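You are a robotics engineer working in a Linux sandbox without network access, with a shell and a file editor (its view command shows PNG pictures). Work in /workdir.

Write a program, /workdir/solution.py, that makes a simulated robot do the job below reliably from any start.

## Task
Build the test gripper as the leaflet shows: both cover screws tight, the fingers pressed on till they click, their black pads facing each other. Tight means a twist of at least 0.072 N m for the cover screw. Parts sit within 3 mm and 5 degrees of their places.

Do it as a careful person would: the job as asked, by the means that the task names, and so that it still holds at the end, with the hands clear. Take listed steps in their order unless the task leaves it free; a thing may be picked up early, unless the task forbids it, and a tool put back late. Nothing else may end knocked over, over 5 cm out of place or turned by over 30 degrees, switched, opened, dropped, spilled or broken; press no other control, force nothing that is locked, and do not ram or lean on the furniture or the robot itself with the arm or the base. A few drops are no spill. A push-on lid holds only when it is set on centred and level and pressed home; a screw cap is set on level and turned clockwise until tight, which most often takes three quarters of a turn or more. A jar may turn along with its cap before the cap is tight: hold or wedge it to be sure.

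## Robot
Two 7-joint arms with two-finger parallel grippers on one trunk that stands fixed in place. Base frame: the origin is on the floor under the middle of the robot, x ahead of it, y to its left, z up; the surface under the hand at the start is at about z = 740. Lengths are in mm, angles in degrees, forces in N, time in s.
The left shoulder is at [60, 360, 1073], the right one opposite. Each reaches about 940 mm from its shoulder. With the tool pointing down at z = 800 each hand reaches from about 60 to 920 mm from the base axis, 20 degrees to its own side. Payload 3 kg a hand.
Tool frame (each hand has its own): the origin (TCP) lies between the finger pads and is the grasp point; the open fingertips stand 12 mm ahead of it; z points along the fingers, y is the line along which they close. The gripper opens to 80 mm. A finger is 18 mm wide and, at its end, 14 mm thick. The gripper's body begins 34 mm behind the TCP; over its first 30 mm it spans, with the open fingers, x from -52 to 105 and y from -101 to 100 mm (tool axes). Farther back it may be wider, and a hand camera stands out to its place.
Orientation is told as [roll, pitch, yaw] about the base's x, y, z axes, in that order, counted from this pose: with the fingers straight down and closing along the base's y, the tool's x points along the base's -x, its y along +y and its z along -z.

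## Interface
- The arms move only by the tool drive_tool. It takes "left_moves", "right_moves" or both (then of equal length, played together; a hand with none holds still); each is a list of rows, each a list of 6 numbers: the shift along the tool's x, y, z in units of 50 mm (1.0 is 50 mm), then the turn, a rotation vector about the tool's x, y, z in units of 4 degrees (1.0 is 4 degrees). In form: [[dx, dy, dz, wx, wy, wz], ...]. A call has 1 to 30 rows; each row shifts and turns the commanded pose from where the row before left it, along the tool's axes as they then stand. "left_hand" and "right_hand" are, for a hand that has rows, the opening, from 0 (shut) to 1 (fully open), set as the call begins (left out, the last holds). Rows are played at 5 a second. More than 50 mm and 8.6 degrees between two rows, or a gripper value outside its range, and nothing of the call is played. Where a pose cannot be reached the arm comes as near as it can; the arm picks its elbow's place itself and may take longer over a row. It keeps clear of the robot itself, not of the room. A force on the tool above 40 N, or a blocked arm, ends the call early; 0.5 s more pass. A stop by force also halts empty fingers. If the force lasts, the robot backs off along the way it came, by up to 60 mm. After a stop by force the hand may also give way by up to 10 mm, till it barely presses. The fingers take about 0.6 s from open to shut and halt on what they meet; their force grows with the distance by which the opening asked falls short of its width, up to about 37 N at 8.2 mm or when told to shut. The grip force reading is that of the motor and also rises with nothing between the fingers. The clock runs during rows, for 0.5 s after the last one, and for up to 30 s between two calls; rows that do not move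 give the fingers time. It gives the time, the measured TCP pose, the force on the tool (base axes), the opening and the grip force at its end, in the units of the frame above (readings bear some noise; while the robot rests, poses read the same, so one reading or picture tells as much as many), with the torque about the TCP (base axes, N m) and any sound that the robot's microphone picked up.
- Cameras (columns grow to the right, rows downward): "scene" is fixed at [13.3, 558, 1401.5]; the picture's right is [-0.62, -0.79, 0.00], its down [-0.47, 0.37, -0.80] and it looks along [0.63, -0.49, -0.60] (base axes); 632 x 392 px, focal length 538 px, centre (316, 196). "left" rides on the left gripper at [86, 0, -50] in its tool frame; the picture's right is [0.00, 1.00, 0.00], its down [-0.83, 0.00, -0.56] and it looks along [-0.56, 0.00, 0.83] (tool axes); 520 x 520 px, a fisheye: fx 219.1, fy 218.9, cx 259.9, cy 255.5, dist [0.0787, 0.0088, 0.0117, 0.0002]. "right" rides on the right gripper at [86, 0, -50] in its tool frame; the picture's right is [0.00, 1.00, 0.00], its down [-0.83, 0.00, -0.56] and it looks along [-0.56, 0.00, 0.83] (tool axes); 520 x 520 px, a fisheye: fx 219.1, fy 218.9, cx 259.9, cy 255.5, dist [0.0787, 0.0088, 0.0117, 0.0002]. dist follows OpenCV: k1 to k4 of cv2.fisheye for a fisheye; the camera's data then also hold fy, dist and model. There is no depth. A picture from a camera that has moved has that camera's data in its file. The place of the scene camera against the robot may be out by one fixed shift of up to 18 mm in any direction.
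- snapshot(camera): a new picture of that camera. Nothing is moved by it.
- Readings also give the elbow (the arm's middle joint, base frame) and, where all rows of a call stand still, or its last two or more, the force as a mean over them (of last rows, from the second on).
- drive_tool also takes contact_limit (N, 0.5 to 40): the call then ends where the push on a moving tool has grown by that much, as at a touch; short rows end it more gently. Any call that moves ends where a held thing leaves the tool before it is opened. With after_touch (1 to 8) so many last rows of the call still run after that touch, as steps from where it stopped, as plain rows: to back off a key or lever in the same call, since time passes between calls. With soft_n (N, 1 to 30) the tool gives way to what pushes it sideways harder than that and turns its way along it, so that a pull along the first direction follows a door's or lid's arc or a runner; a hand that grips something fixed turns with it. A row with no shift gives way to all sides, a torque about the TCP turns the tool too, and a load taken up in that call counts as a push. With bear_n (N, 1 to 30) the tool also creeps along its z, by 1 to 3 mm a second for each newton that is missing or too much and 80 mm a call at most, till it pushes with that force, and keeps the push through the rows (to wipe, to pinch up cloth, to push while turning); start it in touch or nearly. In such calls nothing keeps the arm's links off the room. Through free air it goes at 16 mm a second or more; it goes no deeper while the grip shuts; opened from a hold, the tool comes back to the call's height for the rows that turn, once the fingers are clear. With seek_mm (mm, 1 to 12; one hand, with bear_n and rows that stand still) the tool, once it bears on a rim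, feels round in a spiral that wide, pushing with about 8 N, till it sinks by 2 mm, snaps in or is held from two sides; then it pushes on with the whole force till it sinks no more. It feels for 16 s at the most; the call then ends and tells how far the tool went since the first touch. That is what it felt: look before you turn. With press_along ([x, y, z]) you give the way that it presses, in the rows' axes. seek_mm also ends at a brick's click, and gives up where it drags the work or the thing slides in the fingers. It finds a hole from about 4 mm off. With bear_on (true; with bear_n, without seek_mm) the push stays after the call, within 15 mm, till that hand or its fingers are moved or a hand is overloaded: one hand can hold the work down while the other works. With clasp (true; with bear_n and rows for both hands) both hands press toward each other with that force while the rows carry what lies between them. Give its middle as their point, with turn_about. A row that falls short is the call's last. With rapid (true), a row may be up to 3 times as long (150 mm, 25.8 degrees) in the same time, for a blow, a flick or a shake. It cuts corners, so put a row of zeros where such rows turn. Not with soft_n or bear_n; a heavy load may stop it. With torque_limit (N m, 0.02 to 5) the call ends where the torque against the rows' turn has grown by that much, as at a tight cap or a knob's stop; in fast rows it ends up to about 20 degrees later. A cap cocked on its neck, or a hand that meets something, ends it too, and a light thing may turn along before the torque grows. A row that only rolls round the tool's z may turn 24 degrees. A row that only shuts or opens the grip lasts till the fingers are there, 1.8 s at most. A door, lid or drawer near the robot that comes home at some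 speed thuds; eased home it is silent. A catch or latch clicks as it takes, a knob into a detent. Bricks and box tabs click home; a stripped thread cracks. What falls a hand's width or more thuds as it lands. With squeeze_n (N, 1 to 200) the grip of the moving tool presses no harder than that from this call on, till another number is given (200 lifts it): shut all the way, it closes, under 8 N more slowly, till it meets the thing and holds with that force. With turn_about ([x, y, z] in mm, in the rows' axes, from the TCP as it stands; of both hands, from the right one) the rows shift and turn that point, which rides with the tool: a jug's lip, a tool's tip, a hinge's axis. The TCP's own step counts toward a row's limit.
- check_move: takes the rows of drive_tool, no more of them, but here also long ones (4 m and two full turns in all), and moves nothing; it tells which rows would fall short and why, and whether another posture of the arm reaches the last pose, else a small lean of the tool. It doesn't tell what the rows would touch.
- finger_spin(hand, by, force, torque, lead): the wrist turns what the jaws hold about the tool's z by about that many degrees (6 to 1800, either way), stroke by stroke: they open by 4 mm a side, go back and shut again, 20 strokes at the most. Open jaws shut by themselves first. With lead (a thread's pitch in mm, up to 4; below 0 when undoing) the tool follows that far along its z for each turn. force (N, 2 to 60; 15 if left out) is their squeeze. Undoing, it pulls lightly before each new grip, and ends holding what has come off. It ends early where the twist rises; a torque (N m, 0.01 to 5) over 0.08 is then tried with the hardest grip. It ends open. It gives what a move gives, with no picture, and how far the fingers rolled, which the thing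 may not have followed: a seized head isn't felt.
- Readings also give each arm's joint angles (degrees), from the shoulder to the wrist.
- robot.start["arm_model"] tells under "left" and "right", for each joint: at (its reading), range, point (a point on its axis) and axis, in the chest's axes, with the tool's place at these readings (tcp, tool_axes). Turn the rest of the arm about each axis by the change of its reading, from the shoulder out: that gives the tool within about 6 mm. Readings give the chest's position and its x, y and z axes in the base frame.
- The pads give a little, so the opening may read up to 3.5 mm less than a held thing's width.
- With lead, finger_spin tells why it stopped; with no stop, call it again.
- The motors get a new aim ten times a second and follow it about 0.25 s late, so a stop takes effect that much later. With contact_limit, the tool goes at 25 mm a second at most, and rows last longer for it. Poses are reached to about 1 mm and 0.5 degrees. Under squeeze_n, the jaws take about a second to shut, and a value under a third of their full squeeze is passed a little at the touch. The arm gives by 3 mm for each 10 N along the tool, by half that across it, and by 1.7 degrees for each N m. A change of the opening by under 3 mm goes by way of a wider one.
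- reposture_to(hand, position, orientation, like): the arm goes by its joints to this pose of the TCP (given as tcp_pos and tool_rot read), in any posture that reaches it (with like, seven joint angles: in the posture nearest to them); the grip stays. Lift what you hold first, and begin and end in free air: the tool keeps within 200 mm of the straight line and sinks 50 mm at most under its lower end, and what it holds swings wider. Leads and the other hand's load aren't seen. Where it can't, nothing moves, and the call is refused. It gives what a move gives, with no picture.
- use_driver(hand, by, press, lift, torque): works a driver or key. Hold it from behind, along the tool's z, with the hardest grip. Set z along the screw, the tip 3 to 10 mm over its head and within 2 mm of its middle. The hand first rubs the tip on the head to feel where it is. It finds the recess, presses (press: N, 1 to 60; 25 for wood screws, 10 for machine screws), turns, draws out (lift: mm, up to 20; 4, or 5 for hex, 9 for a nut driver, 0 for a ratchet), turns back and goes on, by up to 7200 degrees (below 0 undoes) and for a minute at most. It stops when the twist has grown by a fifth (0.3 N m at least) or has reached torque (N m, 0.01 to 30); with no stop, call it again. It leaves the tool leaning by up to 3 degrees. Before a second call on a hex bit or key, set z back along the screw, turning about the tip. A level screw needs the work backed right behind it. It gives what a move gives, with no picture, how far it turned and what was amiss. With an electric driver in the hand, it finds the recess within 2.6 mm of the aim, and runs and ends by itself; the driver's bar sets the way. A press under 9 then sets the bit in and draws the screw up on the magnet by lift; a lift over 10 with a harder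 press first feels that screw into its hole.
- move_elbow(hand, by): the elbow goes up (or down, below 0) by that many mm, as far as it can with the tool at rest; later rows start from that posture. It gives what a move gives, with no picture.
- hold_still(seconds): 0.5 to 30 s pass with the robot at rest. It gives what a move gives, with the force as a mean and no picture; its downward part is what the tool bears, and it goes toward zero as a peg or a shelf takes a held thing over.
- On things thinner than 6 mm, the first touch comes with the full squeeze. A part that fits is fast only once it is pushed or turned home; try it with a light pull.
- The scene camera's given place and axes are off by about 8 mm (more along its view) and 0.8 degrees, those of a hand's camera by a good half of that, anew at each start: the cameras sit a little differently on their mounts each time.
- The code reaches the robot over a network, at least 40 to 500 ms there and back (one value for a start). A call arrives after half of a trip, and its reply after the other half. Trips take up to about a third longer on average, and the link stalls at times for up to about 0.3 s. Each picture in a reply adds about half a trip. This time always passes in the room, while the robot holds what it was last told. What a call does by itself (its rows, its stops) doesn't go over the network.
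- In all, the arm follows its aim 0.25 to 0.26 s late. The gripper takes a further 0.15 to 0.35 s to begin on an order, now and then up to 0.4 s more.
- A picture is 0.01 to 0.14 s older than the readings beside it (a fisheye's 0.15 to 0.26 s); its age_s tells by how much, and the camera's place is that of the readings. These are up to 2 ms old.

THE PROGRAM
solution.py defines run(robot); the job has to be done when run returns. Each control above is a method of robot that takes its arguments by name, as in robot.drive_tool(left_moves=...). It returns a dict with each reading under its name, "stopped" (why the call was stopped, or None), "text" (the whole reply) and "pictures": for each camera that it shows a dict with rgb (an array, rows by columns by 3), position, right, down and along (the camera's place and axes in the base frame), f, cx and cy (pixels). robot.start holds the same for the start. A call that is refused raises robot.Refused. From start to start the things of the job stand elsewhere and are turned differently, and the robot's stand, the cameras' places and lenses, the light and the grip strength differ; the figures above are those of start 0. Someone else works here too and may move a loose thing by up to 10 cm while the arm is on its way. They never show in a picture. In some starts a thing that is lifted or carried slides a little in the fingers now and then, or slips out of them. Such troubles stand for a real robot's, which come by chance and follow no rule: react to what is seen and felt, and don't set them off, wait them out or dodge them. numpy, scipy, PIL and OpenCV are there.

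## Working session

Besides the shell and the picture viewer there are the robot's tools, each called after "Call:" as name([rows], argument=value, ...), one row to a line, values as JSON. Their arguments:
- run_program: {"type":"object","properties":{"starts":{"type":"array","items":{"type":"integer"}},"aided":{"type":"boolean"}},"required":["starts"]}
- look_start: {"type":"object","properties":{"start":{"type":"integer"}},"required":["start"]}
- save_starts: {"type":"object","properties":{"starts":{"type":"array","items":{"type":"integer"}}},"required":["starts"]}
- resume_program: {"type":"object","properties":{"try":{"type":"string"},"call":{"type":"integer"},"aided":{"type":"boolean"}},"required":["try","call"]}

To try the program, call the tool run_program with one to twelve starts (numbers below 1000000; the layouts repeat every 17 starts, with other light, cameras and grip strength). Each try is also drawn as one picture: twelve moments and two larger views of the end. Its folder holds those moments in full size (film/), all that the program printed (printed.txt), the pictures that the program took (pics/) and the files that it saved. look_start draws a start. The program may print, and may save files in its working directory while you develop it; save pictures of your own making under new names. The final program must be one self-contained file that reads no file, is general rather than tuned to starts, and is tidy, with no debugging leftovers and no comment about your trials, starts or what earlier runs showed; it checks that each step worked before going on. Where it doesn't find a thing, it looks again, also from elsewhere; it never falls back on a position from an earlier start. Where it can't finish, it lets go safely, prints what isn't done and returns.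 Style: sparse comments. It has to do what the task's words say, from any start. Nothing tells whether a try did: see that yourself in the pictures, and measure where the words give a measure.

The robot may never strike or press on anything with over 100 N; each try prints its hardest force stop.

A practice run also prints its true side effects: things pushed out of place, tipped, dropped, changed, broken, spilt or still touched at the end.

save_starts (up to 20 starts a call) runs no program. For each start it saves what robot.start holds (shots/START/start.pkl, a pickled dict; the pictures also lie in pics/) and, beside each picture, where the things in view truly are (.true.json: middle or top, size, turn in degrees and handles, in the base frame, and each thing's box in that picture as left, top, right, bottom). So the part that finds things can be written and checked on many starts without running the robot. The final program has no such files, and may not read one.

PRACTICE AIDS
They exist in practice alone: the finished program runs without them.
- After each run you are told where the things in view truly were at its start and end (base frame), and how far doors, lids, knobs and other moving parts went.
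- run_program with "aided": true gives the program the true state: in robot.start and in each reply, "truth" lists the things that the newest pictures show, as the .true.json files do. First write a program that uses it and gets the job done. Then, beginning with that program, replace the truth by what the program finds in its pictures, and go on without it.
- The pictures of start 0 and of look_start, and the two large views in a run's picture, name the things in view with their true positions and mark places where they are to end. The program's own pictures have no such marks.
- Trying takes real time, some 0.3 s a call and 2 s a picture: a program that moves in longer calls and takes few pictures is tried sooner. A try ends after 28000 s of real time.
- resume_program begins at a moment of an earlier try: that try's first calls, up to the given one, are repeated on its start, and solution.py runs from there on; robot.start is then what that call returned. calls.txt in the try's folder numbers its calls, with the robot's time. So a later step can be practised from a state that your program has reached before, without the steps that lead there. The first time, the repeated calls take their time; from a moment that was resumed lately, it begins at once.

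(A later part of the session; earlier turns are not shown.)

```bash
cd /workdir; cat src/f_crew.py src/g_grips.py
```

```text
# ---------------------------------------------------------------- getting about and looking

# Each survey: where along and across the board the cameras aim, their heading, elevations and height.
SURVEYS = [((270, 90), (-70, 130), 0, (64, 56), 200), ((290, 170, 55), (-170, 210), 0, (80, 70), 165),
           ((290, 170, 55), (-90, 130), 70, (58, 66), 150), ((330, 200, 65), (-170, 0, 200), -60, (70, 60), 160)]


class Crew(Rig):
    """The two arms at the bench: one works while the other stands aside."""

    def __init__(self, robot):
        super().__init__(robot)
        self.bench = Bench([self.view(name, picture) for name, picture in robot.start['pictures'].items()])

    def pieces(self, arm):
        return hand_parts(arm.name, 80) + ([arm.held] if arm.held else [])

    def raised(self, arm, T, extra=0.0):
        """T, or as far above it as brings the hand and its load over everything on the bench."""
        tops = [self.bench.level + 66] + [carry(p.T, p.shape.corners)[:, 2].max() for p in self.bench.parts]
        lowest = min(carry(T @ p.T, p.shape.corners)[:, 2].min() for p in self.pieces(arm))
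        return shifted(T, Z * max(0, max(tops) + 14 + extra - lowest))

    def route(self, arm, B):
        """A way to B: the rise, and the rest."""
        bench, pieces, step = self.bench, self.pieces(arm), 30.0 if arm.held else 48.0
        for extra in (0, 40, 80, 130, 190):
            A1, B1 = self.raised(arm, arm.aim, extra), self.raised(arm, B, extra)
            stops = [A1] + [self.raised(arm, T) for T in arm.sweep(A1, B1, step)]
            allowed = min(15, bench.off_leaflet(A1, pieces) - 1, bench.off_leaflet(B1, pieces) - 1)
            if all(bench.off_leaflet(T, pieces) > allowed for T in stops):
                rise = line(arm.aim, A1, step, 8.4) if A1[2, 3] > arm.aim[2, 3] + 1 else []
                across = [T for P, Q in zip(stops, stops[1:]) for T in line(P, Q, 48.0, 8.4)]
                return rise, across + [B1] + line(B1, B, 25.0, 8.4)
        raise Trouble('there is no free way past the leaflet')

    def travel(self, arm, T, gap=None):
        rise, rest = self.route(arm, T)
        if not (arm.play(rise) and arm.play(rest, gap)):
            raise Trouble(f'the {arm.name} arm did not get there: {self.state["stopped"] or "out of reach"}')

    def park(self, arm):
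        home = pose((400, 450 * np.sign(arm.model.shoulder[1]), self.bench.level + 290), DOWN)
        if apart(arm.aim, home)[0] > 20:
            self.travel(arm, home, None if arm.held else 80)

    def untangle(self, arm):
        """Parks the arm, with its elbow up again."""
        self.park(arm)
        angles = np.degrees(arm.model.solve([arm.pose])[0][0])
        if np.abs(arm.read('joint angles') - angles).max() > 40:
            self.call('reposture_to', hand=arm.name, position=arm.read('tcp_pos').tolist(),
                      orientation=arm.read('tool_rot').tolist(), like=angles.tolist())
            arm.aim = arm.pose

    def take_turn(self, name):
        for other in self.arms.values():
            if other.name != name:
                self.park(other)
        return self.arms[name]

    def nearer(self, point):
        """The arm that stands best for the point, with the other one out of its way."""
        return self.take_turn(min(HANDS, key=lambda n: np.linalg.norm(point - self.arms[n].model.shoulder)
                                  + 0.1 * np.linalg.norm(point - self.arms[n].aim[:3, 3])))

    def free(self, arm, poses, margin=15.0):
        """Those of the poses, in their order, at which the open hand can stand."""
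        bench, pieces = self.bench, self.pieces(arm)
        for T, spare in zip(poses, arm.model.solve(poses)[1]):
            if spare > 6 and min(bench.off_leaflet(T, pieces), bench.off_ground(T, pieces),
                                 bench.off_parts(T, pieces, bench.parts)) > margin:
                yield T

    def watch(self, arm, thing, count=2, distance=175.0):
        """Pictures of the thing from several sides."""
        target, mount = thing.middle, self.cameras[arm.name].mount
        poses = [self.watching(arm.name, target, distance + back, yaw, elevation)
                 for yaw in range(-180, 180, 30) for elevation, back in ((56, 0), (42, 30), (70, 0), (56, 70), (30, 100))]
        eyes = np.array([(T @ mount)[:3, 3] for T in poses])
        merit = np.array([2 * self.bench.in_sight(eye, thing) - angle(T[:3, 2], -Z) / 150
                          - np.linalg.norm(eye - target) / 250 for T, eye in zip(poses, eyes)])
        views, fresh = [], np.full(len(poses), 1.0)
        for _ in range(count):
            turning = np.array([abs(arm.model.wrist(T) - arm.model.wrist(arm.aim)) for T in poses])
            order = np.argsort(turning / 500 - merit - fresh)
            T = next(self.free(arm, [poses[k] for k in order]), None)
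            if T is None:
                raise Trouble(f'the {arm.name} camera cannot get near the {thing.kind}')
            self.travel(arm, T, 80)
            views += self.look(arm.name)
            fresh = np.minimum(fresh, [angle(eye - target, views[-1].pose[:3, 3] - target) / 70 for eye in eyes])
        return views

    def survey(self, alongs, acrosses, yaw, elevations, height):
        """Pictures of the whole board and the table round it."""
        views = []
        for name in sorted(HANDS, key=lambda n: abs(self.arms[n].aim[1, 3])):
            arm = self.take_turn(name)
            side = -np.sign(arm.model.shoulder[1])
            for row, across in enumerate(acrosses):
                for along in alongs[::(-1) ** row]:
                    spot = carry(self.bench.board.T, (side * along, across, 0))
                    toward = unit((arm.model.shoulder - spot) * (1, 1, 0))
                    poses = [self.watching(name, spot + toward * back, height / np.sin(np.radians(e)), side * yaw, e)
                             for back in range(0, 260, 20) for e in elevations]
                    for T in itertools.islice(self.free(arm, poses, 25), 1):
                        self.travel(arm, T, 80)
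                        views += self.look(name)
        return views


# ---------------------------------------------------------------- choosing a grip

# Where a part can be held: the point between the pads, how near the fingertips that lies, the part's width there,
# the headings that the jaws can take about its z, and how much the hold is to be avoided.
Hold = namedtuple('Hold', 'point depth width headings price')
SQUARE, CROSSWISE, ROUND = (0, 180), (90, 270), range(0, 360, 15)
HOLDS = {
    'body': [Hold((x, 0, -12), 0, 54, SQUARE, abs(x) / 6) for x in (0, -12, 12)],
    'cover': [Hold((x, 0, 3), 10, 54, SQUARE, abs(x) / 6) for x in (0, -20, 20)],
    'screwdriver': [Hold((0, 0, 140), 2.5, 32, SQUARE, 0)],
    'finger': [Hold((3, 0, 42), 3, 19, SQUARE, 0), Hold((5, 0, 54), 3, 19, SQUARE, 1.5),
               Hold((0, 0, 20), 5, 22.4, SQUARE, 5), Hold((0, 0, 20), 5, 19, CROSSWISE, 5)],
    'pinion': [Hold((0, 0, 5.5), 8.5, 21, ROUND, 0)],
    'rack': [Hold((0, 0, 26), 4, 14, SQUARE, 0), Hold((0, 0, 26), 4, 10, CROSSWISE, 4),
             Hold((0, 0, 5.5), 8.5, 42, SQUARE, 9), Hold((28, 15.5, 5.5), 8.5, 11, SQUARE, 9)],
    'screw': [Hold((0, 0, 16), 8.5, 9, ROUND, 0)],
}

# T is the tool's pose in the part's frame.
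Grip = namedtuple('Grip', 'T width price')
Plan = namedtuple('Plan', 'price arm grip opening goal')


def side_grip(height, depth, width, yaw=0, pitch=90, price=0.0):
    return Grip(pose((0, 0, height), turn(Z, yaw) @ turn(Y, pitch) @ turn(Z, 180) @ DOWN) @ pose((0, 0, -depth)), width, price)


def top_grip(point, width, yaw=0):
    return Grip(pose(point, turn(Z, yaw) @ DOWN), width, 0)


# What lies flat is picked up from the side and held upright for the other hand, which takes it from above.
SIDE_GRIPS = {'screwdriver': [side_grip(140, 2.5, 32)],
              'screw': [side_grip(-0.5, 10 + k / 3, 4.6, pitch=81.5, price=k) for k in range(4)],
              'finger': [side_grip(11, 4, width, yaw) for yaw, width in ((0, 22.4), (90, 19), (180, 22.4), (270, 19))]}
TOP_GRIPS = {'screwdriver': [top_grip((0, 0, 174), 33)],
             'screw': [top_grip((0, 0, 24.5), 9)],
             'finger': [top_grip((4, 0, 51), 19, yaw) for yaw in SQUARE]}


@functools.cache
def grips_of(name):
    return [Grip(pose(hold.point, turn(Z, yaw) @ turn(Y, pitch) @ DOWN) @ pose((aside, 0, -max(hold.depth, depth))),
                 hold.width, hold.price + price)
            for hold in HOLDS[name] for yaw in hold.headings for pitch in range(-180, 180, 10)
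            for aside, depth, price in ((0, 0, 0), (-4.5, 5, 2), (4.5, 5, 2), (-6, 9.3, 4), (6, 9.3, 4))]


def twins(name, T):
    """The poses in which a part at T would look and work the same."""
    spins = KINDS[name].spins
    flips = [pose(), pose((0, 0, 11), turn(Y, 180))] if name == 'pinion' else [pose()]
    return [T @ flip @ pose(R=turn(Z, 360 * k / spins)) for flip in flips for k in range(spins)]


def leaning(upward):
    return np.degrees(np.arccos(np.clip(-upward, -1, 1)))


def crowding(bench, T, gap, parts):
    """The price of having the hand at T, so wide open; endless where it would touch something."""
    pieces = hand_parts(None, gap)
    if bench.off_ground(T, pieces[:2]) < 1.6 or bench.off_ground(T, pieces[2:]) < 5:
        return np.inf
    room = min(bench.off_parts(T, pieces[:2], parts, 10), bench.off_parts(T, pieces[2:], parts, 12) - 2,
               bench.off_leaflet(T, pieces) - 10)
    return (10 - room) / 2 if room > 1 else np.inf


def approach(bench, part, grip):
    """The price of taking the part by the grip, and how wide to open for it."""
    T, others = part.T @ grip.T, [p for p in bench.parts if p is not part]
    jaws_and_palm = hand_parts(None, grip.width + 1)
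    if bench.off_parts(T, jaws_and_palm[:2], [part], 1) < 0 or bench.off_parts(T, jaws_and_palm[2:], [part], 4) < 3:
        return np.inf, None
    return min((crowding(bench, T, gap, others) + price, gap)
               for gap, price in ((min(grip.width + 16, 80), 0), (grip.width + 6, 2)))


def choose(bench, arms, part, goals, steepest, grips=None):
    """The best plan for taking the part to one of the goals, which come with their prices; None if there is none."""
    grips, others = grips or grips_of(part.kind), [p for p in bench.parts if p is not part]
    ends, fingers = np.array([T for _, T in goals]), np.array([grip.T[:3, 2] for grip in grips])
    start_lean, end_lean = leaning(fingers @ part.T[2, :3]), leaning(fingers @ ends[:, 2, :3].T)
    prices = (np.array([grip.price for grip in grips]) + start_lean / 10)[:, None] + end_lean / 6 + [p for p, _ in goals]
    prices[(start_lean > 55)[:, None] | (end_lean > steepest)] = np.inf

    @functools.cache
    def leaving(flat, width):
        return crowding(bench, np.reshape(flat, (4, 4)), width + 8, others)

    best, workable = Plan(np.inf, *[None] * 4), 0
    for k in np.argsort(prices.min(1))[:1200]:
        if prices[k].min() >= best.price or best.arm and workable > 24:
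            break
        grip, start = grips[k], part.T @ grips[k].T
        taking, opening = approach(bench, part, grip)
        if prices[k].min() + taking >= best.price:
            continue
        able = [(arm, strain) for arm in arms if (strain := arm.strain([start, shifted(start, 90 * Z)]).max()) < np.inf]
        workable += bool(able)
        options = {j: prices[k, j] + taking + leaving(tuple((ends[j] @ grip.T).round(3).flat), grip.width)
                   for j in np.argsort(prices[k])[:100] if able and prices[k, j] + taking < best.price}
        options = [(price, ends[j]) for j, price in options.items() if price < best.price]
        for arm, strain in able if options else ():
            for (price, end), late in zip(options, arm.strain([end @ grip.T for _, end in options])):
                price += (max(strain, late) + apart(arm.aim, start)[0] / 400
                          + abs(arm.model.wrist(start) - arm.model.wrist(end @ grip.T)) / 300)
                if price < best.price:
                    best = Plan(price, arm, grip, opening, end)
    return best if best.arm else None


def destination(bench, arm, goals):
    """The best of the goals for what the arm holds already; None if there is none."""
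    ends = [arm.bringing(T) for _, T in goals]
    prices = [price + strain + crowding(bench, end, arm.gap + 9, bench.parts)
              for (price, _), end, strain in zip(goals, ends, arm.strain(ends))]
    return goals[np.argmin(prices)][1] if min(prices) < np.inf else None


def clearings(bench, arms, part, corners):
    """Spots on the board with room for a footprint with those corners, and their prices, best first."""
    taken = [carry(p.T, p.shape.skin) for p in bench.parts if p is not part] + [carry(bench.board.T, FITTED.skin)]
    for other in bench.loose('cover') + bench.loose('screwdriver'):
        if other is not part:
            across = np.linspace(-1, 1, 9)[:, None] * unit(other.T[:3, 1] * (1, 1, 0))
            taken.append(carry(other.T, HOLDS[other.kind][0].point) + 75 * across)
    points, sides = np.vstack([thinned(P, 150) for P in taken])[:, :2], ConvexHull(corners[:, :2]).equations
    half = np.abs(corners @ bench.board.T[:3, :3]).max(0)
    cells = carry(bench.board.T, grid(310 - half[0], 162 - half[1], 7).reshape(-1, 3))
    room = np.array([((points - cell[:2]) @ sides[:, :2].T + sides[:, 2]).max(1).min() for cell in cells])
    stretch = np.max([np.linalg.norm((cells[:, None] + corners - arm.model.shoulder)[..., :2], axis=2).max(1)
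                      for arm in arms], 0)
    prices = 150 / np.clip(room, 1, 70) + (np.maximum(np.abs(stretch - 620) - 40, 0) / 35) ** 2
    spots = []
    for k in np.argsort(prices):
        if room[k] > 8 and len(spots) < 3 and all(np.linalg.norm(cells[k] - spot) > 45 for _, spot in spots):
            spots.append((prices[k], cells[k]))
    return spots


def standing(shape, spot, R):
    """The pose in which a shape, so turned, just touches the ground at the spot."""
    return pose(spot - (R @ shape.middle) * (1, 1, 0) - (shape.corners @ R[2]).min() * Z, R)
```

```bash
cd /workdir; cat src/h_hands.py
```

```text
# ---------------------------------------------------------------- finding, picking up and setting down

FLAT, IN_HAND = (4, 4, 0.05, 0.05, 0.05, 4), (1, 0.1, 2.5, 1, 4, 1)


class Handler(Crew):
    def __init__(self, robot):
        super().__init__(robot)
        self.lost_near, self.has_lost = None, False
        views = self.survey(*SURVEYS[0])
        self.bench.tune(views)
        self.bench.discover(views)

    @property
    def scenery(self):
        return self.bench.scenery + [arm.held for arm in self.arms.values() if arm.held]

    def find(self, name):
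        """The loose part of the kind that lies nearest to the work, measured from close by."""
        bench = self.bench
        centre = bench.built[0].middle if bench.built else bench.board.middle
        surveys, searched = iter(SURVEYS[1:] + SURVEYS[:1]), not bench.built
        for _ in range(16):
            if self.lost_near is not None:
                self.look_round(name)
            elif bench.loose(name):
                part = min(bench.loose(name), key=lambda p: np.linalg.norm(p.middle - centre))
                if self.examine(part):
                    return part
            elif not searched and self.has_lost:
                self.lost_near, searched = centre.copy(), True
            elif plan := next(surveys, None):
                bench.discover(self.survey(*plan), thorough=True)
        raise Trouble(f'the {name} cannot be found')

    def examine(self, part):
        bench, kind = self.bench, KINDS[part.kind]
        count, distance = (3, 120.0) if part.kind == 'screw' else (2, 160.0 + 0.4 * kind.shape.radius)
        views = self.watch(self.nearer(part.middle), part, count, distance)
        rating, seen = bench.locate(views, part.kind, carry(part.T, kind.mark), 10, part)
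        if rating > kind.sure:
            part.T = seen.T
            return True
        bench.parts.remove(part)
        bench.ruled_out.append(part)
        bench.discover(views)
        return False

    def look_round(self, name):
        """Looks for a part that has got away."""
        bench, spot, self.lost_near = self.bench, self.lost_near, None
        spot[2] = bench.ground(spot[None], work=True)[0]
        bench.ruled_out, self.has_lost = [], True
        views = self.watch(self.nearer(spot), Thing(name, PINION, pose(spot + 5 * Z)), 3, 210.0)
        if bench.built and bench.built[0].shape.distance(carry(inverse(bench.built[0].T), spot)) < 40:
            self.track(views)
            rating, seen = bench.locate(views, name, spot, 35)
            if rating > KINDS[name].sure + 0.05:
                bench.parts.append(seen)
        bench.discover(views, thorough=True)

    def track(self, views):
        """Follows the work as it shifts on the board."""
        built = self.bench.built
        anchor = next((p for p in built if p.kind == 'cover'), built[0])
        seen = Thing(anchor.kind, anchor.shape, anchor.T)
        if follow(views, seen, FLAT, [p for p in self.scenery if p is not anchor], 15, 12) < 0.45:
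            raise Mislaid('the work is not where it was')
        self.bench.move_work(seen.T @ inverse(anchor.T) @ built[0].T)

    def find_work(self):
        bench, built, parts = self.bench, self.bench.built, self.bench.parts
        body = built[0]
        views = self.watch(self.nearer(body.middle), body, 3, 270.0)
        bench.built, bench.parts = [], [p for p in parts if p not in built]
        rating, seen = bench.locate(views, 'body', body.middle, 120)
        bench.built, bench.parts = built, parts
        if rating > FAINT:
            bench.move_work(min(twins('body', seen.T), key=lambda T: apart(T, body.T)[1]))

    def pick(self, part, plan):
        arm, grip = self.take_turn(plan.arm.name), plan.grip
        self.travel(arm, part.T @ grip.T @ pose((0, 0, -32)), plan.opening)
        views, seen = self.look(arm.name), Thing(part.kind, part.shape, part.T)
        others = [p for p in self.scenery if p is not part]
        refine(views, [seen], SPANS, (3, 3, 0.05, 0.2, 0.2, 3), others)
        shift = apart(seen.T @ grip.T, part.T @ grip.T)[0]
        if shift > 3 or match(views, seen, others) < 0.5 * KINDS[part.kind].sure:
            raise Trouble(f'the {part.kind} is not where it was')
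        T = part.T @ grip.T
        if not arm.move(T @ pose((0, 0, -3)), step=5.0, contact_limit=8):
            raise Trouble(f'something is in the way of taking the {part.kind}')
        arm.settle(T @ pose((0, 0, -3)))
        arm.move(T, step=1.5)
        arm.settle(T, within=0.4, tries=2)
        self.grasp(arm, part.kind, part.T, grip)
        self.bench.parts.remove(part)
        arm.shift(20 * Z, step=5.0)
        return arm

    def grasp(self, arm, name, T, grip):
        """Shuts the hand, which stands at the grip, on the part at T."""
        off = (inverse(arm.pose) @ T @ grip.T)[:3, 3]
        arm.wait(3, gap=0)
        if not max(grip.width - 4, EMPTY) < arm.gap < grip.width + 2.5:
            raise Trouble(f'the {name} is not between the fingers as it should be')
        arm.held = Thing(name, KINDS[name].shape, pose(off * (1, 0, 1)) @ inverse(grip.T), arm.name)
        arm.taken_from = T

    def check_driver(self, arm, views):
        """Sees how the screwdriver sits in the fingers now."""
        arm.check_grip()
        others, down = [p for p in self.scenery if p is not arm.held], -arm.pose[2, :3]
        fits = []
        for slide, pitch in itertools.product((0, 6, 13), (0, -4, 4, -9, 9)):
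            seen = Thing('screwdriver', DRIVER, pose(slide * down, turn(Y, pitch)) @ arm.held.T, arm.name)
            refine(views, [seen], SPANS[1:], IN_HAND, others)
            fits.append((match(views, seen, others) - 0.03 * bool(slide or pitch), seen.T))
        arm.held.T = max(fits, key=lambda fit: fit[0])[1]

    def station(self, arm, T):
        """Where, away from the work, the arm holds a part upright by a grip from the side."""
        side = np.sign(arm.model.shoulder[1])
        y = side * np.clip(side * self.bench.built[0].T[1, 3] + 170, 60, 230)
        return pose((520, y, self.bench.level + 235 - T[2, 3]), turn(Z, 90 * side - heading(-T[:3, 2])))

    def turn_up(self, part):
        """A plan for picking up a part that lies flat, so that it can be handed over; None if there is none."""
        plans = [choose(self.bench, [arm], part, [(0.0, self.station(arm, grip.T))], 95, [grip])
                 for arm in self.arms.values() for grip in SIDE_GRIPS.get(part.kind, ())
                 if arm.name == 'right' or part.kind != 'screwdriver']
        return min(filter(None, plans), key=lambda plan: plan.price, default=None)

    def hand_over(self, giver, station, grips):
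        name, taker = giver.held.kind, next(arm for arm in self.arms.values() if arm is not giver)
        giving = [Thing(p.kind, p.shape, giver.bringing(station) @ p.T) for p in hand_parts(None, giver.gap)]
        grip = min(grips, key=lambda g: taker.strain([station @ g.T])[0]
                   - self.bench.off_parts(station @ g.T, hand_parts(None, g.width + 18), giving, 10))
        self.park(taker)
        self.travel(giver, giver.bringing(station))
        giver.check_grip()
        self.travel(taker, station @ grip.T @ pose((0, 0, -75)), 80)
        for _ in range(2 * (name == 'screwdriver')):
            giver.settle(giver.bringing(station))
            self.check_driver(giver, self.look(*HANDS))
        T = giver.load
        if name == 'screwdriver':
            T = pose(T[:3, 3], swing(Z, T[:3, 2]) @ station[:3, :3])
        if not taker.move(T @ grip.T, step=8.0, degrees=2.0, gap=grip.width + 18, contact_limit=8):
            self.withdraw(taker, grip.width + 18, 75.0)
            raise Trouble(f'the hands met on the way to the {name}')
        taker.settle(T @ grip.T)
        self.grasp(taker, name, T, grip)
        giver.held, taker.taken_from = None, giver.taken_from if name == 'screwdriver' else None
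        self.withdraw(giver, giver.gap + 24, 75.0)
        self.park(giver)
        return taker

    def let_go(self, arm, T):
        arm.check_grip()
        part = Thing(arm.held.kind, arm.held.shape, T)
        self.bench.parts.append(part)
        arm.held = None
        self.withdraw(arm, min(arm.gap + 10, 80))
        return part

    def withdraw(self, arm, gap, distance=35.0):
        arm.wait(2, gap=gap)
        arm.move(arm.aim @ pose((0, 0, -distance)), step=10.0)

    def set_down(self, arm, goal):
        self.travel(arm, arm.bringing(shifted(goal, 25 * Z)))
        if arm.move(arm.bringing(shifted(goal, 5 * Z)), step=5.0, contact_limit=9):
            arm.move(arm.bringing(shifted(goal, -0.7 * Z)), step=1.5, contact_limit=6)
        return self.let_go(arm, goal)

    def bring(self, part, goals):
        plan = choose(self.bench, self.arms.values(), part, goals, 85)
        if plan is None:
            raise Trouble(f'there is no way to take hold of the {part.kind}')
        return self.set_down(self.pick(part, plan), plan.goal)

    def free_spots(self, part, attitudes):
        spots = clearings(self.bench, self.arms.values(), part, ring(min(part.shape.radius, 60) + 10, 0, n=8))
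        return [(price + extra, standing(part.shape, spot, turn(Z, yaw) @ R))
                for price, spot in spots for extra, R in attitudes for yaw in range(45, 360, 45)]

    def rearrange(self, part):
        """Sets the part on a free spot, turned another way: upright if it can be, else as it lies."""
        tips = {'finger': 9, 'pinion': 32, 'rack': 12}.get(part.kind)
        attitudes = [(30.0, part.T[:3, :3])]
        if tips:
            attitudes += [(0.0, np.eye(3))] + [(4.0, turn(axis, s * tips)) for axis in (X, Y) for s in (-1, 1)]
        if part.kind == 'pinion':
            attitudes += [(price, R @ turn(Y, 180)) for price, R in attitudes[1:]]
        self.bring(part, self.free_spots(part, attitudes))

    def put_back(self, arm):
        if arm.held.kind == 'screwdriver' and arm.name == 'left':
            grips = SIDE_GRIPS['screwdriver']
            arm = self.hand_over(arm, self.station(self.arms['right'], grips[0].T), grips)
        goal = arm.taken_from
        if goal is None:
            goal = destination(self.bench, arm, self.free_spots(arm.held, [(0.0, np.eye(3))]))
        if goal is None:
            raise Trouble(f'there is no room to set the {arm.held.kind} down')
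        self.set_down(arm, goal)
        return arm

    def recover(self):
        """Empties the hands and parks them."""
        for arm in sorted(self.arms.values(), key=lambda a: bool(a.held)):
            arm.aim = arm.pose
            if not arm.held:
                self.withdraw(arm, min(arm.gap + 10, 80), 20.0)
            elif arm.gap < EMPTY:
                self.lost_near, arm.held = arm.load[:3, 3], None
            else:
                self.untangle(self.put_back(arm))
            self.untangle(arm)
```

```bash
cd /workdir; cat src/i_build.py; cat dev/harness.py
```

```text
# ---------------------------------------------------------------- the job

# Each part's places in the body's frame, and the heights above them at which it is lined up on the way in.
HALVES = [pose(R=turn(Z, yaw)) for yaw in (0, 180)]
PLACES = {'pinion': [pose((0, 0, -POCKET))], 'rack': [half @ pose((-POST_X, 0, -POCKET)) for half in HALVES],
          'cover': [pose()], 'screw': [half @ pose((SCREW_X, 0, -3)) for half in HALVES],
          'finger': [half @ pose((-POST_X, 0, 7)) for half in HALVES]}
STAGES = {'pinion': (15,), 'rack': (15,), 'cover': (26, 8), 'screw': (12,), 'finger': (19,)}
SLIDING = ('rack', 'finger')
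NEARLY_IN = {'pinion': 6, 'rack': 8, 'cover': 2.5, 'screw': 4, 'finger': 11}
SCREW_HOME, SCREW_LENGTH, TIGHT = -8.0, 18.0, 0.2


class Builder(Handler):
    def __init__(self, robot):
        super().__init__(robot)
        self.tight, self.driver_home = [], None

    @property
    def body(self):
        return self.bench.built[0]

    def fitted(self, name):
        return [p for p in self.bench.built if p.kind == name]

    def insist(self, step, *arguments):
        for tries_left in range(7, -1, -1):
            try:
                return step(*arguments)
            except Trouble as trouble:
                if not tries_left:
                    raise
                print(f'{trouble}; trying again')
                self.clear_up(isinstance(trouble, Mislaid))

    def clear_up(self, mislaid=False):
        for _ in range(3):
            try:
                self.recover()
                if mislaid:
                    self.find_work()
                return
            except Trouble as trouble:
                print(trouble)

    def workplaces(self, body):
        return [(price + abs(yaw) / 45, T) for yaw in (0, 30, -30, 60, -60, 90)
                for price, spot in clearings(self.bench, self.arms.values(), body, BODY.corners @ turn(Z, yaw).T)
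                for T in twins('body', standing(BODY, spot, turn(Z, yaw)))]

    def set_up(self):
        """Stands the body where both hands have room, and sets both cameras by it."""
        bench, body = self.bench, self.find('body')
        body = self.bring(body, self.workplaces(body))
        views = []
        for name in sorted(HANDS, key=lambda n: apart(self.arms[n].aim, body.T)[0]):
            views += self.watch(self.take_turn(name), body, 4, 160.0)
        refine(views, [body], SPANS, LOOSE, bench.scenery)
        if match(views, body, bench.scenery) < 0.45 or angle(body.T[:3, 2], Z) > 2:
            raise Trouble('the body does not stand as it should')
        bench.tune(views)
        bench.board.T[2, 3] = body.T[2, 3] - BODY_HEIGHT
        bench.built.append(body)
        bench.move_work(body.T)

    def open_places(self, name):
        """The places for the kind that are still empty; a finger's follows its rack."""
        back = inverse(self.body.T)
        places = PLACES[name]
        if name == 'finger':
            places = [back @ rack.T @ pose((0, 0, POCKET + 7)) for rack in self.fitted('rack')]
        return [T for T in places if all(apart(back @ p.T, T)[0] > 15 for p in self.fitted(name))]

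    def misfit(self, part, place):
        """How far the part is from the place, in the place's axes, and by what angle."""
        off = min((inverse(self.body.T @ place) @ T for T in twins(part.kind, part.T)), key=lambda T: apart(T, pose())[1])
        return off[:3, 3], angle(off[:3, 2], Z) if KINDS[part.kind].spins > 2 else apart(off, pose())[1]

    def seated(self, part):
        for place in self.open_places(part.kind):
            off, arc = self.misfit(part, place)
            limits = {'rack': (12, 1.5, 1.5), 'finger': (6, 1.5, 1.5), 'screw': (2, 2, 2.5)}.get(part.kind, 1.5)
            if (np.abs(off) < limits).all() and arc < (12 if part.kind == 'screw' else 4):
                return True
        return False

    def mount(self, name):
        for _ in range(4):
            part = self.find(name)
            if self.seated(part):
                return self.accept(part)
            goals = [(0.0, T) for place in self.open_places(name) for T in twins(name, self.body.T @ place)]
            if plan := choose(self.bench, self.arms.values(), part, goals, 32):
                arm, goal = self.pick(part, plan), plan.goal
                break
            if plan := self.turn_up(part):
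                arm = self.hand_over(self.pick(part, plan), plan.goal, TOP_GRIPS[name])
                if (goal := destination(self.bench, arm, goals)) is not None:
                    break
                self.put_back(arm)
            else:
                self.rearrange(part)
        else:
            raise Trouble(f'the {name} cannot be brought to its place')
        place = inverse(self.body.T) @ goal
        self.insert(arm, place)
        self.confirm(arm, self.let_go(arm, self.body.T @ place))

    def insert(self, arm, place):
        name, stages = arm.held.kind, STAGES[arm.held.kind]

        def tool(height):
            return arm.bringing(self.body.T @ shifted(place, height * Z))

        def short():
            arm.check_grip()
            return (inverse(self.body.T) @ arm.load)[2, 3] - place[2, 3]

        self.travel(arm, tool(stages[0] + 14))
        for _ in range(3):
            self.track(self.look(arm.name))
            snaps = self.snaps
            for height in stages:
                if not arm.move(tool(height), step=3.0, degrees=2.0, contact_limit=6):
                    break
                arm.settle(tool(height))
            else:
                arm.move(tool(-1.0), step=1.5, contact_limit=6)
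            if short() > 2.5:
                arm.feel(3, 8)
            if short() < NEARLY_IN[name] and (name != 'finger' or self.press_home(arm, snaps)):
                return
            arm.shift((stages[0] + 6 - short()) * Z, step=3.0)
        raise Trouble(f'the {name} does not go in')

    def press_home(self, arm, snaps):
        for force in (8, 14, 22):
            if self.snaps == snaps:
                arm.shift(-(2 + force / 3) * Z, step=0.8, contact_limit=force)
        return self.snaps > snaps

    def confirm(self, arm, part):
        views = self.watch(arm, part, 2, 150.0 + 0.4 * part.shape.radius)
        self.track(views)
        rating = follow(views, part, (3, 3, 3, 4, 4, 4), self.scenery, 12 if part.kind in SLIDING else 0)
        if rating < 0.42 or not self.seated(part):
            self.bench.parts.remove(part)
            self.lost_near = part.middle
            raise Trouble(f'the {part.kind} does not sit in its place')
        self.accept(part)

    def accept(self, part):
        place = min(PLACES[part.kind], key=lambda T: apart(self.body.T @ T, part.T)[0] + apart(self.body.T @ T, part.T)[1] / 99)
        slide = self.misfit(part, place)[0] * (part.kind in SLIDING, 0, 0)
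        part.T = self.body.T @ place @ pose(slide)
        self.bench.built.append(part)

    def centre(self, name):
        """Slides the racks, by their posts or by the fingers on them, to their places."""
        for _ in range(4):
            parts = self.fitted(name)
            views = self.watch(self.nearer(self.body.middle), Thing('work', COVER, shifted(self.body.T, 10 * Z)), 3, 190.0)
            self.track(views)
            for part in parts:
                place = min(PLACES[name], key=lambda T: apart(self.body.T @ T, part.T)[1])
                follow(views, part, (4, 4, 0.3, 0.3, 0.3, 0.3), self.scenery, 12)
                part.T = self.body.T @ place @ pose(self.misfit(part, place)[0] * X)
            places = [self.body.T @ min(PLACES[name], key=lambda T: apart(self.body.T @ T, p.T)[1]) for p in parts]
            astray = [(p, T) for p, T in zip(parts, places) if apart(p.T, T)[0] > 1.3]
            if not astray:
                return
            for part, goal in astray:
                self.slide(part, goal)
        raise Trouble(f'a {name} does not stay in its place')

    def slide(self, part, goal):
        plan = choose(self.bench, self.arms.values(), part, [(0.0, goal)], 15)
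        if plan is None:
            raise Trouble(f'there is no way to take hold of the {part.kind}')
        arm, T = self.take_turn(plan.arm.name), part.T @ plan.grip.T
        self.travel(arm, T @ pose((0, 0, -35)), plan.opening)
        if not arm.move(T, step=4.0, contact_limit=8):
            raise Trouble(f'something is in the way of taking the {part.kind}')
        arm.settle(T)
        arm.wait(3, gap=0)
        arm.move(goal @ plan.grip.T, step=1.0, contact_limit=6)
        arm.settle(goal @ plan.grip.T, tries=2)
        part.T = goal
        self.withdraw(arm, plan.opening)

    def tighten(self):
        for _ in range(2):
            driver = self.find('screwdriver')
            self.driver_home = driver.T if self.driver_home is None else self.driver_home
            if plan := self.turn_up(driver):
                break
            self.bring(driver, [(0.0, self.driver_home)])
        else:
            raise Trouble('there is no way to take hold of the screwdriver')
        arm = self.pick(driver, plan)
        arm.taken_from = self.driver_home
        arm = self.hand_over(arm, plan.goal, TOP_GRIPS['screwdriver'])
        for screw in self.fitted('screw'):
            if screw not in self.tight:
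                self.drive(screw)
                self.tight.append(screw)
        self.put_back(arm)

    def drive(self, screw):
        left, right = self.arms['left'], self.arms['right']

        def over(height):
            R = tool_axes(0)
            return pose(carry(screw.T, (SCREW_LENGTH + height) * Z) - R @ left.held.T[:3, 3], R)

        target = self.body.T[:3, 3] + 50 * Z
        posts = [self.watching('right', target, distance, yaw, elevation)
                 for distance in (380, 420) for yaw in (85, 70, 100) for elevation in (25, 35)]
        for _ in range(12):
            self.travel(right, next(self.free(right, posts), posts[0]), 80)
            self.travel(left, over(25))
            views = self.look(*HANDS)
            self.check_driver(left, views)
            self.track(views)
            refine(views, [screw], SPANS, (0.05, 0.05, 3, 0.05, 0.05, 0.05), self.scenery)
            left.move(over(6), step=4.0, contact_limit=6)
            left.settle(over(6))
            reply = self.call('use_driver', hand='left', by=3000, press=8, lift=4, torque=TIGHT)
            left.aim = left.pose
            left.shift(20 * Z, step=5.0)
            if 'twist has grown' in reply['text']:
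                self.travel(left, over(25))
                views = self.look(*HANDS)
                self.track(views)
                refine(views, [screw], SPANS, (0.05, 0.05, 3, 0.05, 0.05, 0.05), self.scenery)
                if (inverse(self.body.T) @ screw.T)[2, 3] < SCREW_HOME + 1:
                    return
        raise Trouble('a screw does not get tight')

    def put_driver_back(self):
        driver = self.find('screwdriver')
        if apart(driver.T, self.driver_home)[0] > 25 or angle(driver.T[:3, 2], self.driver_home[:3, 2]) > 12:
            self.bring(driver, [(0.0, self.driver_home)])
            raise Trouble('the screwdriver was not in its place')

    def steps(self):
        return [('stand the body ready', self.set_up), ('put the pinion in', self.mount, 'pinion'),
                ('put the first rack in', self.mount, 'rack'), ('line it up', self.centre, 'rack'),
                ('put the second rack in', self.mount, 'rack'), ('line it up', self.centre, 'rack'),
                ('put the cover on', self.mount, 'cover'),
                ('put the first screw in', self.mount, 'screw'), ('put the second screw in', self.mount, 'screw'),
                ('tighten the screws', self.tighten), ('put the screwdriver back', self.put_driver_back),
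                ('line the racks up', self.centre, 'rack'),
                ('press the first finger on', self.mount, 'finger'), ('press the second finger on', self.mount, 'finger'),
                ('line the fingers up', self.centre, 'finger')]


def run(robot):
    builder = Builder(robot)
    steps = builder.steps()
    try:
        while steps:
            builder.insist(*steps[0][1:])
            steps.pop(0)
        print('The gripper is built.')
    except Trouble as trouble:
        print(f'Gave up: {trouble}. Not done: {", ".join(step[0] for step in steps)}.')
    builder.clear_up()
from tools import *
import traceback
LOG=None; RB=None; SHOTS=[]; DEPTH=[0]
def log(*a):
    st=RB.last
    print('%4d %4.0f'%(RB.n,st['clock']),'  '*DEPTH[0]+' '.join(str(x) for x in a),file=LOG,flush=True)
LIMIT=dict(clock=1e9,troubles=99)
class Abort(Exception): pass
class Spy(Counted):
    def __init__(s,robot,n=0): super().__init__(robot,n); s.seen=[]; s.last=robot.start; s.truth=robot.start.get('truth',[])
    def __getattr__(s,k):
        f=getattr(s.r,k)
        def g(**a):
            s.n+=1; r=f(**a)
            if 'clock' in r: s.last=r
            if s.last['clock']>LIMIT['clock'] or LIMIT['troubles']<0: raise Abort()
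            if k=='snapshot':
                s.truth=r.get('truth',[])
                for t in s.truth:
                    if t['name'] in('cover screw','gripper finger','kit screwdriver','jaw rack','pinion'):
                        old=[o for o in s.seen if o['name']==t['name']]
                        if not any(np.abs(np.array(o['centre'])-t['centre']).max()<3 and abs(o['tilt']-t['tilt'])<8 for o in old):
                            s.seen.append(t)
                            if s.n>27 and t['centre'][2]<787: log('~ truth',t['name'],t['centre'],t['yaw'],t['tilt'])
            else:
                o=[l.replace('the force on the tool changed by as much as was asked;','touch|').split('|')[0].replace('stopped in ','')[:230] for l in odd(r) if l and not l.startswith('stops so far')]
                h='left' if 'left_moves' in a or a.get('hand')=='left' else 'right'
                if o: log('!',k[:6],o,np.round(r[h+'_tcp_pos'],1),'F',np.round(r[h+'_wrist_force'],1))
            return r
        return g
def tr(p):
    k='driver' if p.kind=='screwdriver' else p.kind; c=carry(p.T,p.shape.middle)+(p.T[:3,2]*2.7 if k=='body' else 0)
    ts=[t for t in RB.truth if KIND.get(t['name'])==k]
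    if not ts: return ''
    t=min(ts,key=lambda t:np.linalg.norm(c-t['centre'])); return 'err %s true yaw %.0f tilt %s'%((c-t['centre']).round(1),t['yaw'],t['tilt'])
def shot(tag,views,t,others=()):
    try:
        for v in views[:2]:
            sh,uv,nn=outline(v,t,others); c=v.project(carry(t.place(v),t.shape.middle)); h=(np.abs(uv-c).max() if len(uv) else 60)+14; size=240; s=size/2/h
            m=cv2.warpAffine(v.rgb,np.array([[s,0,size/2-s*c[0]],[0,s,size/2-s*c[1]]]),(size,size),flags=cv2.INTER_CUBIC); m=(255*(m/255.)**0.7).astype(np.uint8)
            for p in (uv-c)*s+size/2: cv2.circle(m,(int(p[0]*16),int(p[1]*16)),10,(0,255,255),-1,cv2.LINE_AA,4)
            m=np.ascontiguousarray(m[::-1,::-1]); cv2.putText(m,'%d %s'%(RB.n,tag),(2,12),0,.42,(255,255,0),1,cv2.LINE_AA)
            os.makedirs('o',exist_ok=True); cv2.imwrite('o/%04d_%03d.png'%(RB.n,len(SHOTS)),m[:,:,::-1]); SHOTS.append(0)
    except Exception as e: log('shot failed',repr(e))
def wrap(owner,name,before=None,after=None):
    f=getattr(owner,name)
    def g(*a,**k):
        if before: before(*a,**k)
        DEPTH[0]+=1
        try: r=f(*a,**k)
        except Trouble as e:
            DEPTH[0]-=1
            if not hasattr(e,'told'): e.told=1; log('TROUBLE in',name,e)
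            raise
        DEPTH[0]-=1
        if after: after(r,*a,**k)
        return r
    setattr(owner,name,g)
LAST={}
def dump(tag,obj):
    os.makedirs('d',exist_ok=True); keep('d/%04d_%s'%(RB.n,tag),obj)
def install():
    def a_loc(r,b,views,name,spot,reach,skip=None):
        if skip is not None or reach>30 and name!='body' and name!='cover':
            log('locate',name,'%.2f'%r[0],r[1] and ps(r[1].T),r[1] and tr(r[1])); r[1] and shot('loc %s %.2f'%(name,r[0]),views,r[1],b.scenery[-1:])
            if r[0]<KINDS[name].sure+.08: dump('loc',(b,views,name,spot,reach,skip))
    wrap(Bench,'locate',after=a_loc)
    def b_disc(b,views,thorough=False): LAST['known']=list(b.parts)
    def a_disc(r,b,views,thorough=False):
        log('discover',len(views),[(p.kind,p.middle.round().astype(int).tolist()) for p in b.parts if p not in LAST['known']],'n',len(b.parts))
        if len(b.parts)<10: dump('disc',(b,views))
    wrap(Bench,'discover',b_disc,a_disc)
    def a_choose(p,b,arms,part,goals,*a):
        if p or len(goals)>1: log('plan',part.kind,p and '%s price %.1f grip %.0f w%.0f open %.0f lean %.0f>%.0f'%(p.arm.name,p.price,p.grip.price,p.grip.width,p.opening,leaning((part.T@p.grip.T)[2,2]),leaning((p.goal@p.grip.T)[2,2])),p and ps(p.goal))
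    wrap(sol,'choose',after=a_choose)
    def a_match(r,views,t,others=()): LAST['match']=(r,views,t,others)
    wrap(sol,'match',after=a_match)
    def a_follow(r,views,t,*a): LAST['match']=(r,views,t,())
    wrap(sol,'follow',after=a_follow)
    def b_hold(s,arm,views): LAST['held']=arm.held.T
    def a_hold(r,s,arm,views):
        h=arm.held; D=h.T@inverse(LAST['held']); m=match(views,h,s.scenery)
        log('hold',h.kind,'%.2f'%m,'moved',D[:3,3].round(1),np.degrees(rotvec(D[:3,:3])).round(1),'gap',arm.gap,'origin',h.T[:3,3].round(1),tr(Thing(h.kind,h.shape,arm.load)).split('true')[0]); shot('hold %.2f'%m,views,h,s.scenery)
    wrap(Handler,'check_driver',b_hold,a_hold)
    def b_track(s,views): LAST['body']=s.body.T
    def a_track(r,s,views): log('track %.2f'%LAST['match'][0],'moved',(s.body.T-LAST['body'])[:2,3].round(1),'%.1f'%apart(s.body.T,LAST['body'])[1],ps(s.body.T))
    wrap(Handler,'track',b_track,a_track)
    def b_grasp(s,arm,name,T,grip):
        r,views,t,o=LAST['match']; log('hover %.2f'%r,(t.T-T)[:3,3].round(1),'off',(inverse(arm.pose)@T@grip.T)[:3,3].round(1))
    wrap(Handler,'grasp',b_grasp,lambda r,s,arm,*a:log('grasped',arm.name,arm.gap))
    def b_feel(a,*r): LAST['feel']=a.pose
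    wrap(Arm,'feel',b_feel,lambda r,a,*k:log('felt',(a.pose-LAST['feel'])[:3,3].round(1),a.read('wrist_force')))
    def a_ins(r,s,arm,place): log('inserted',ps(inverse(s.body.T@place)@arm.load),'F',arm.read('wrist_force'))
    wrap(Builder,'insert',after=a_ins)
    def a_seat(r,s,part):
        pl=min(s.open_places(part.kind),key=lambda T:np.linalg.norm(s.misfit(part,T)[0])); off,arc=s.misfit(part,pl)
        if np.linalg.norm(off)<25: log('seated',r,part.kind,off.round(1),'%.1f'%arc,'m %.2f'%LAST['match'][0],tr(part)); shot('seat %s'%r,LAST['match'][1],part,s.scenery)
    wrap(Builder,'seated',after=a_seat)
    for n in ('find','examine','look_round','find_work','pick','set_down','bring','rearrange','recover'): wrap(Handler,n,before=(lambda s,*a,n=n:log(n)) if n in('look_round','find_work','recover','rearrange') else None)
    wrap(Crew,'survey',before=lambda s,*a:log('survey',a))
    def a_tune(r,b,views): log('tuned',[(c.name,(c.error*[1,1,1,57,57,57]).round(2)) for c in {v.camera for v in views}],'level %.2f'%b.level)
    wrap(Bench,'tune',after=a_tune)
    wrap(Handler,'hand_over',before=lambda s,g,*a:log('hand over from',g.name))
    wrap(Builder,'slide',before=lambda s,p,g:log('slide',p.kind,(inverse(g)@p.T)[:3,3].round(1)))
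    wrap(Builder,'centre',after=lambda r,s,n:log('centred',[(inverse(s.body.T)@p.T)[0,3].round(1) for p in s.fitted(n)],[tr(p) for p in s.fitted(n)]))
    wrap(Builder,'drive',before=lambda s,p:log('drive'),after=lambda r,s,p:log('driven',(inverse(s.body.T)@p.T)[:3,3].round(1),tr(p)))
    wrap(Builder,'clear_up',before=lambda *a:LIMIT.update(troubles=LIMIT['troubles']-1))
    wrap(Builder,'mount'); wrap(Builder,'tighten'); wrap(Builder,'set_up')
    def b_call(s,control,**a):
        if control=='use_driver': log('screws z',[(inverse(s.body.T)@p.T)[2,3].round(1) for p in s.fitted('screw')],[tr(p) for p in s.fitted('screw')])
    f=Rig.call
    def call(s,control,**a): b_call(s,control,**a); return f(s,control,**a)
    Rig.call=call
def run(robot,resume=None,last=99,secs=1900,troubles=5):
    global LOG,RB
    LIMIT.update(clock=robot.start['clock']+secs,troubles=troubles)
    LOG=open('log.txt','w'); RB=Spy(robot,resume[1] if resume else 0); install(); t0=time.process_time(); w0=time.time()
    try:
        if resume:
            builder,k=restore(resume[0],RB); builder.state=robot.start
        else: builder,k=Builder(RB),0
        steps=builder.steps()
        try:
            while k<min(last,len(steps)):
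                keep('step%02d'%k,(builder,k)); log('=====',k,steps[k][0],'cpu %.0f wall %.0f'%(time.process_time()-t0,time.time()-w0))
                builder.insist(*steps[k][1:]); k+=1
            keep('step%02d'%k,(builder,k)); print('done',k)
        except Trouble as e: print('Gave up at step',k,e)
        builder.clear_up(); log('end cpu %.0f wall %.0f'%(time.process_time()-t0,time.time()-w0))
    except Abort: print('ABORTED by watchdog'); log('aborted')
    except Exception: print(traceback.format_exc()[-900:])
```

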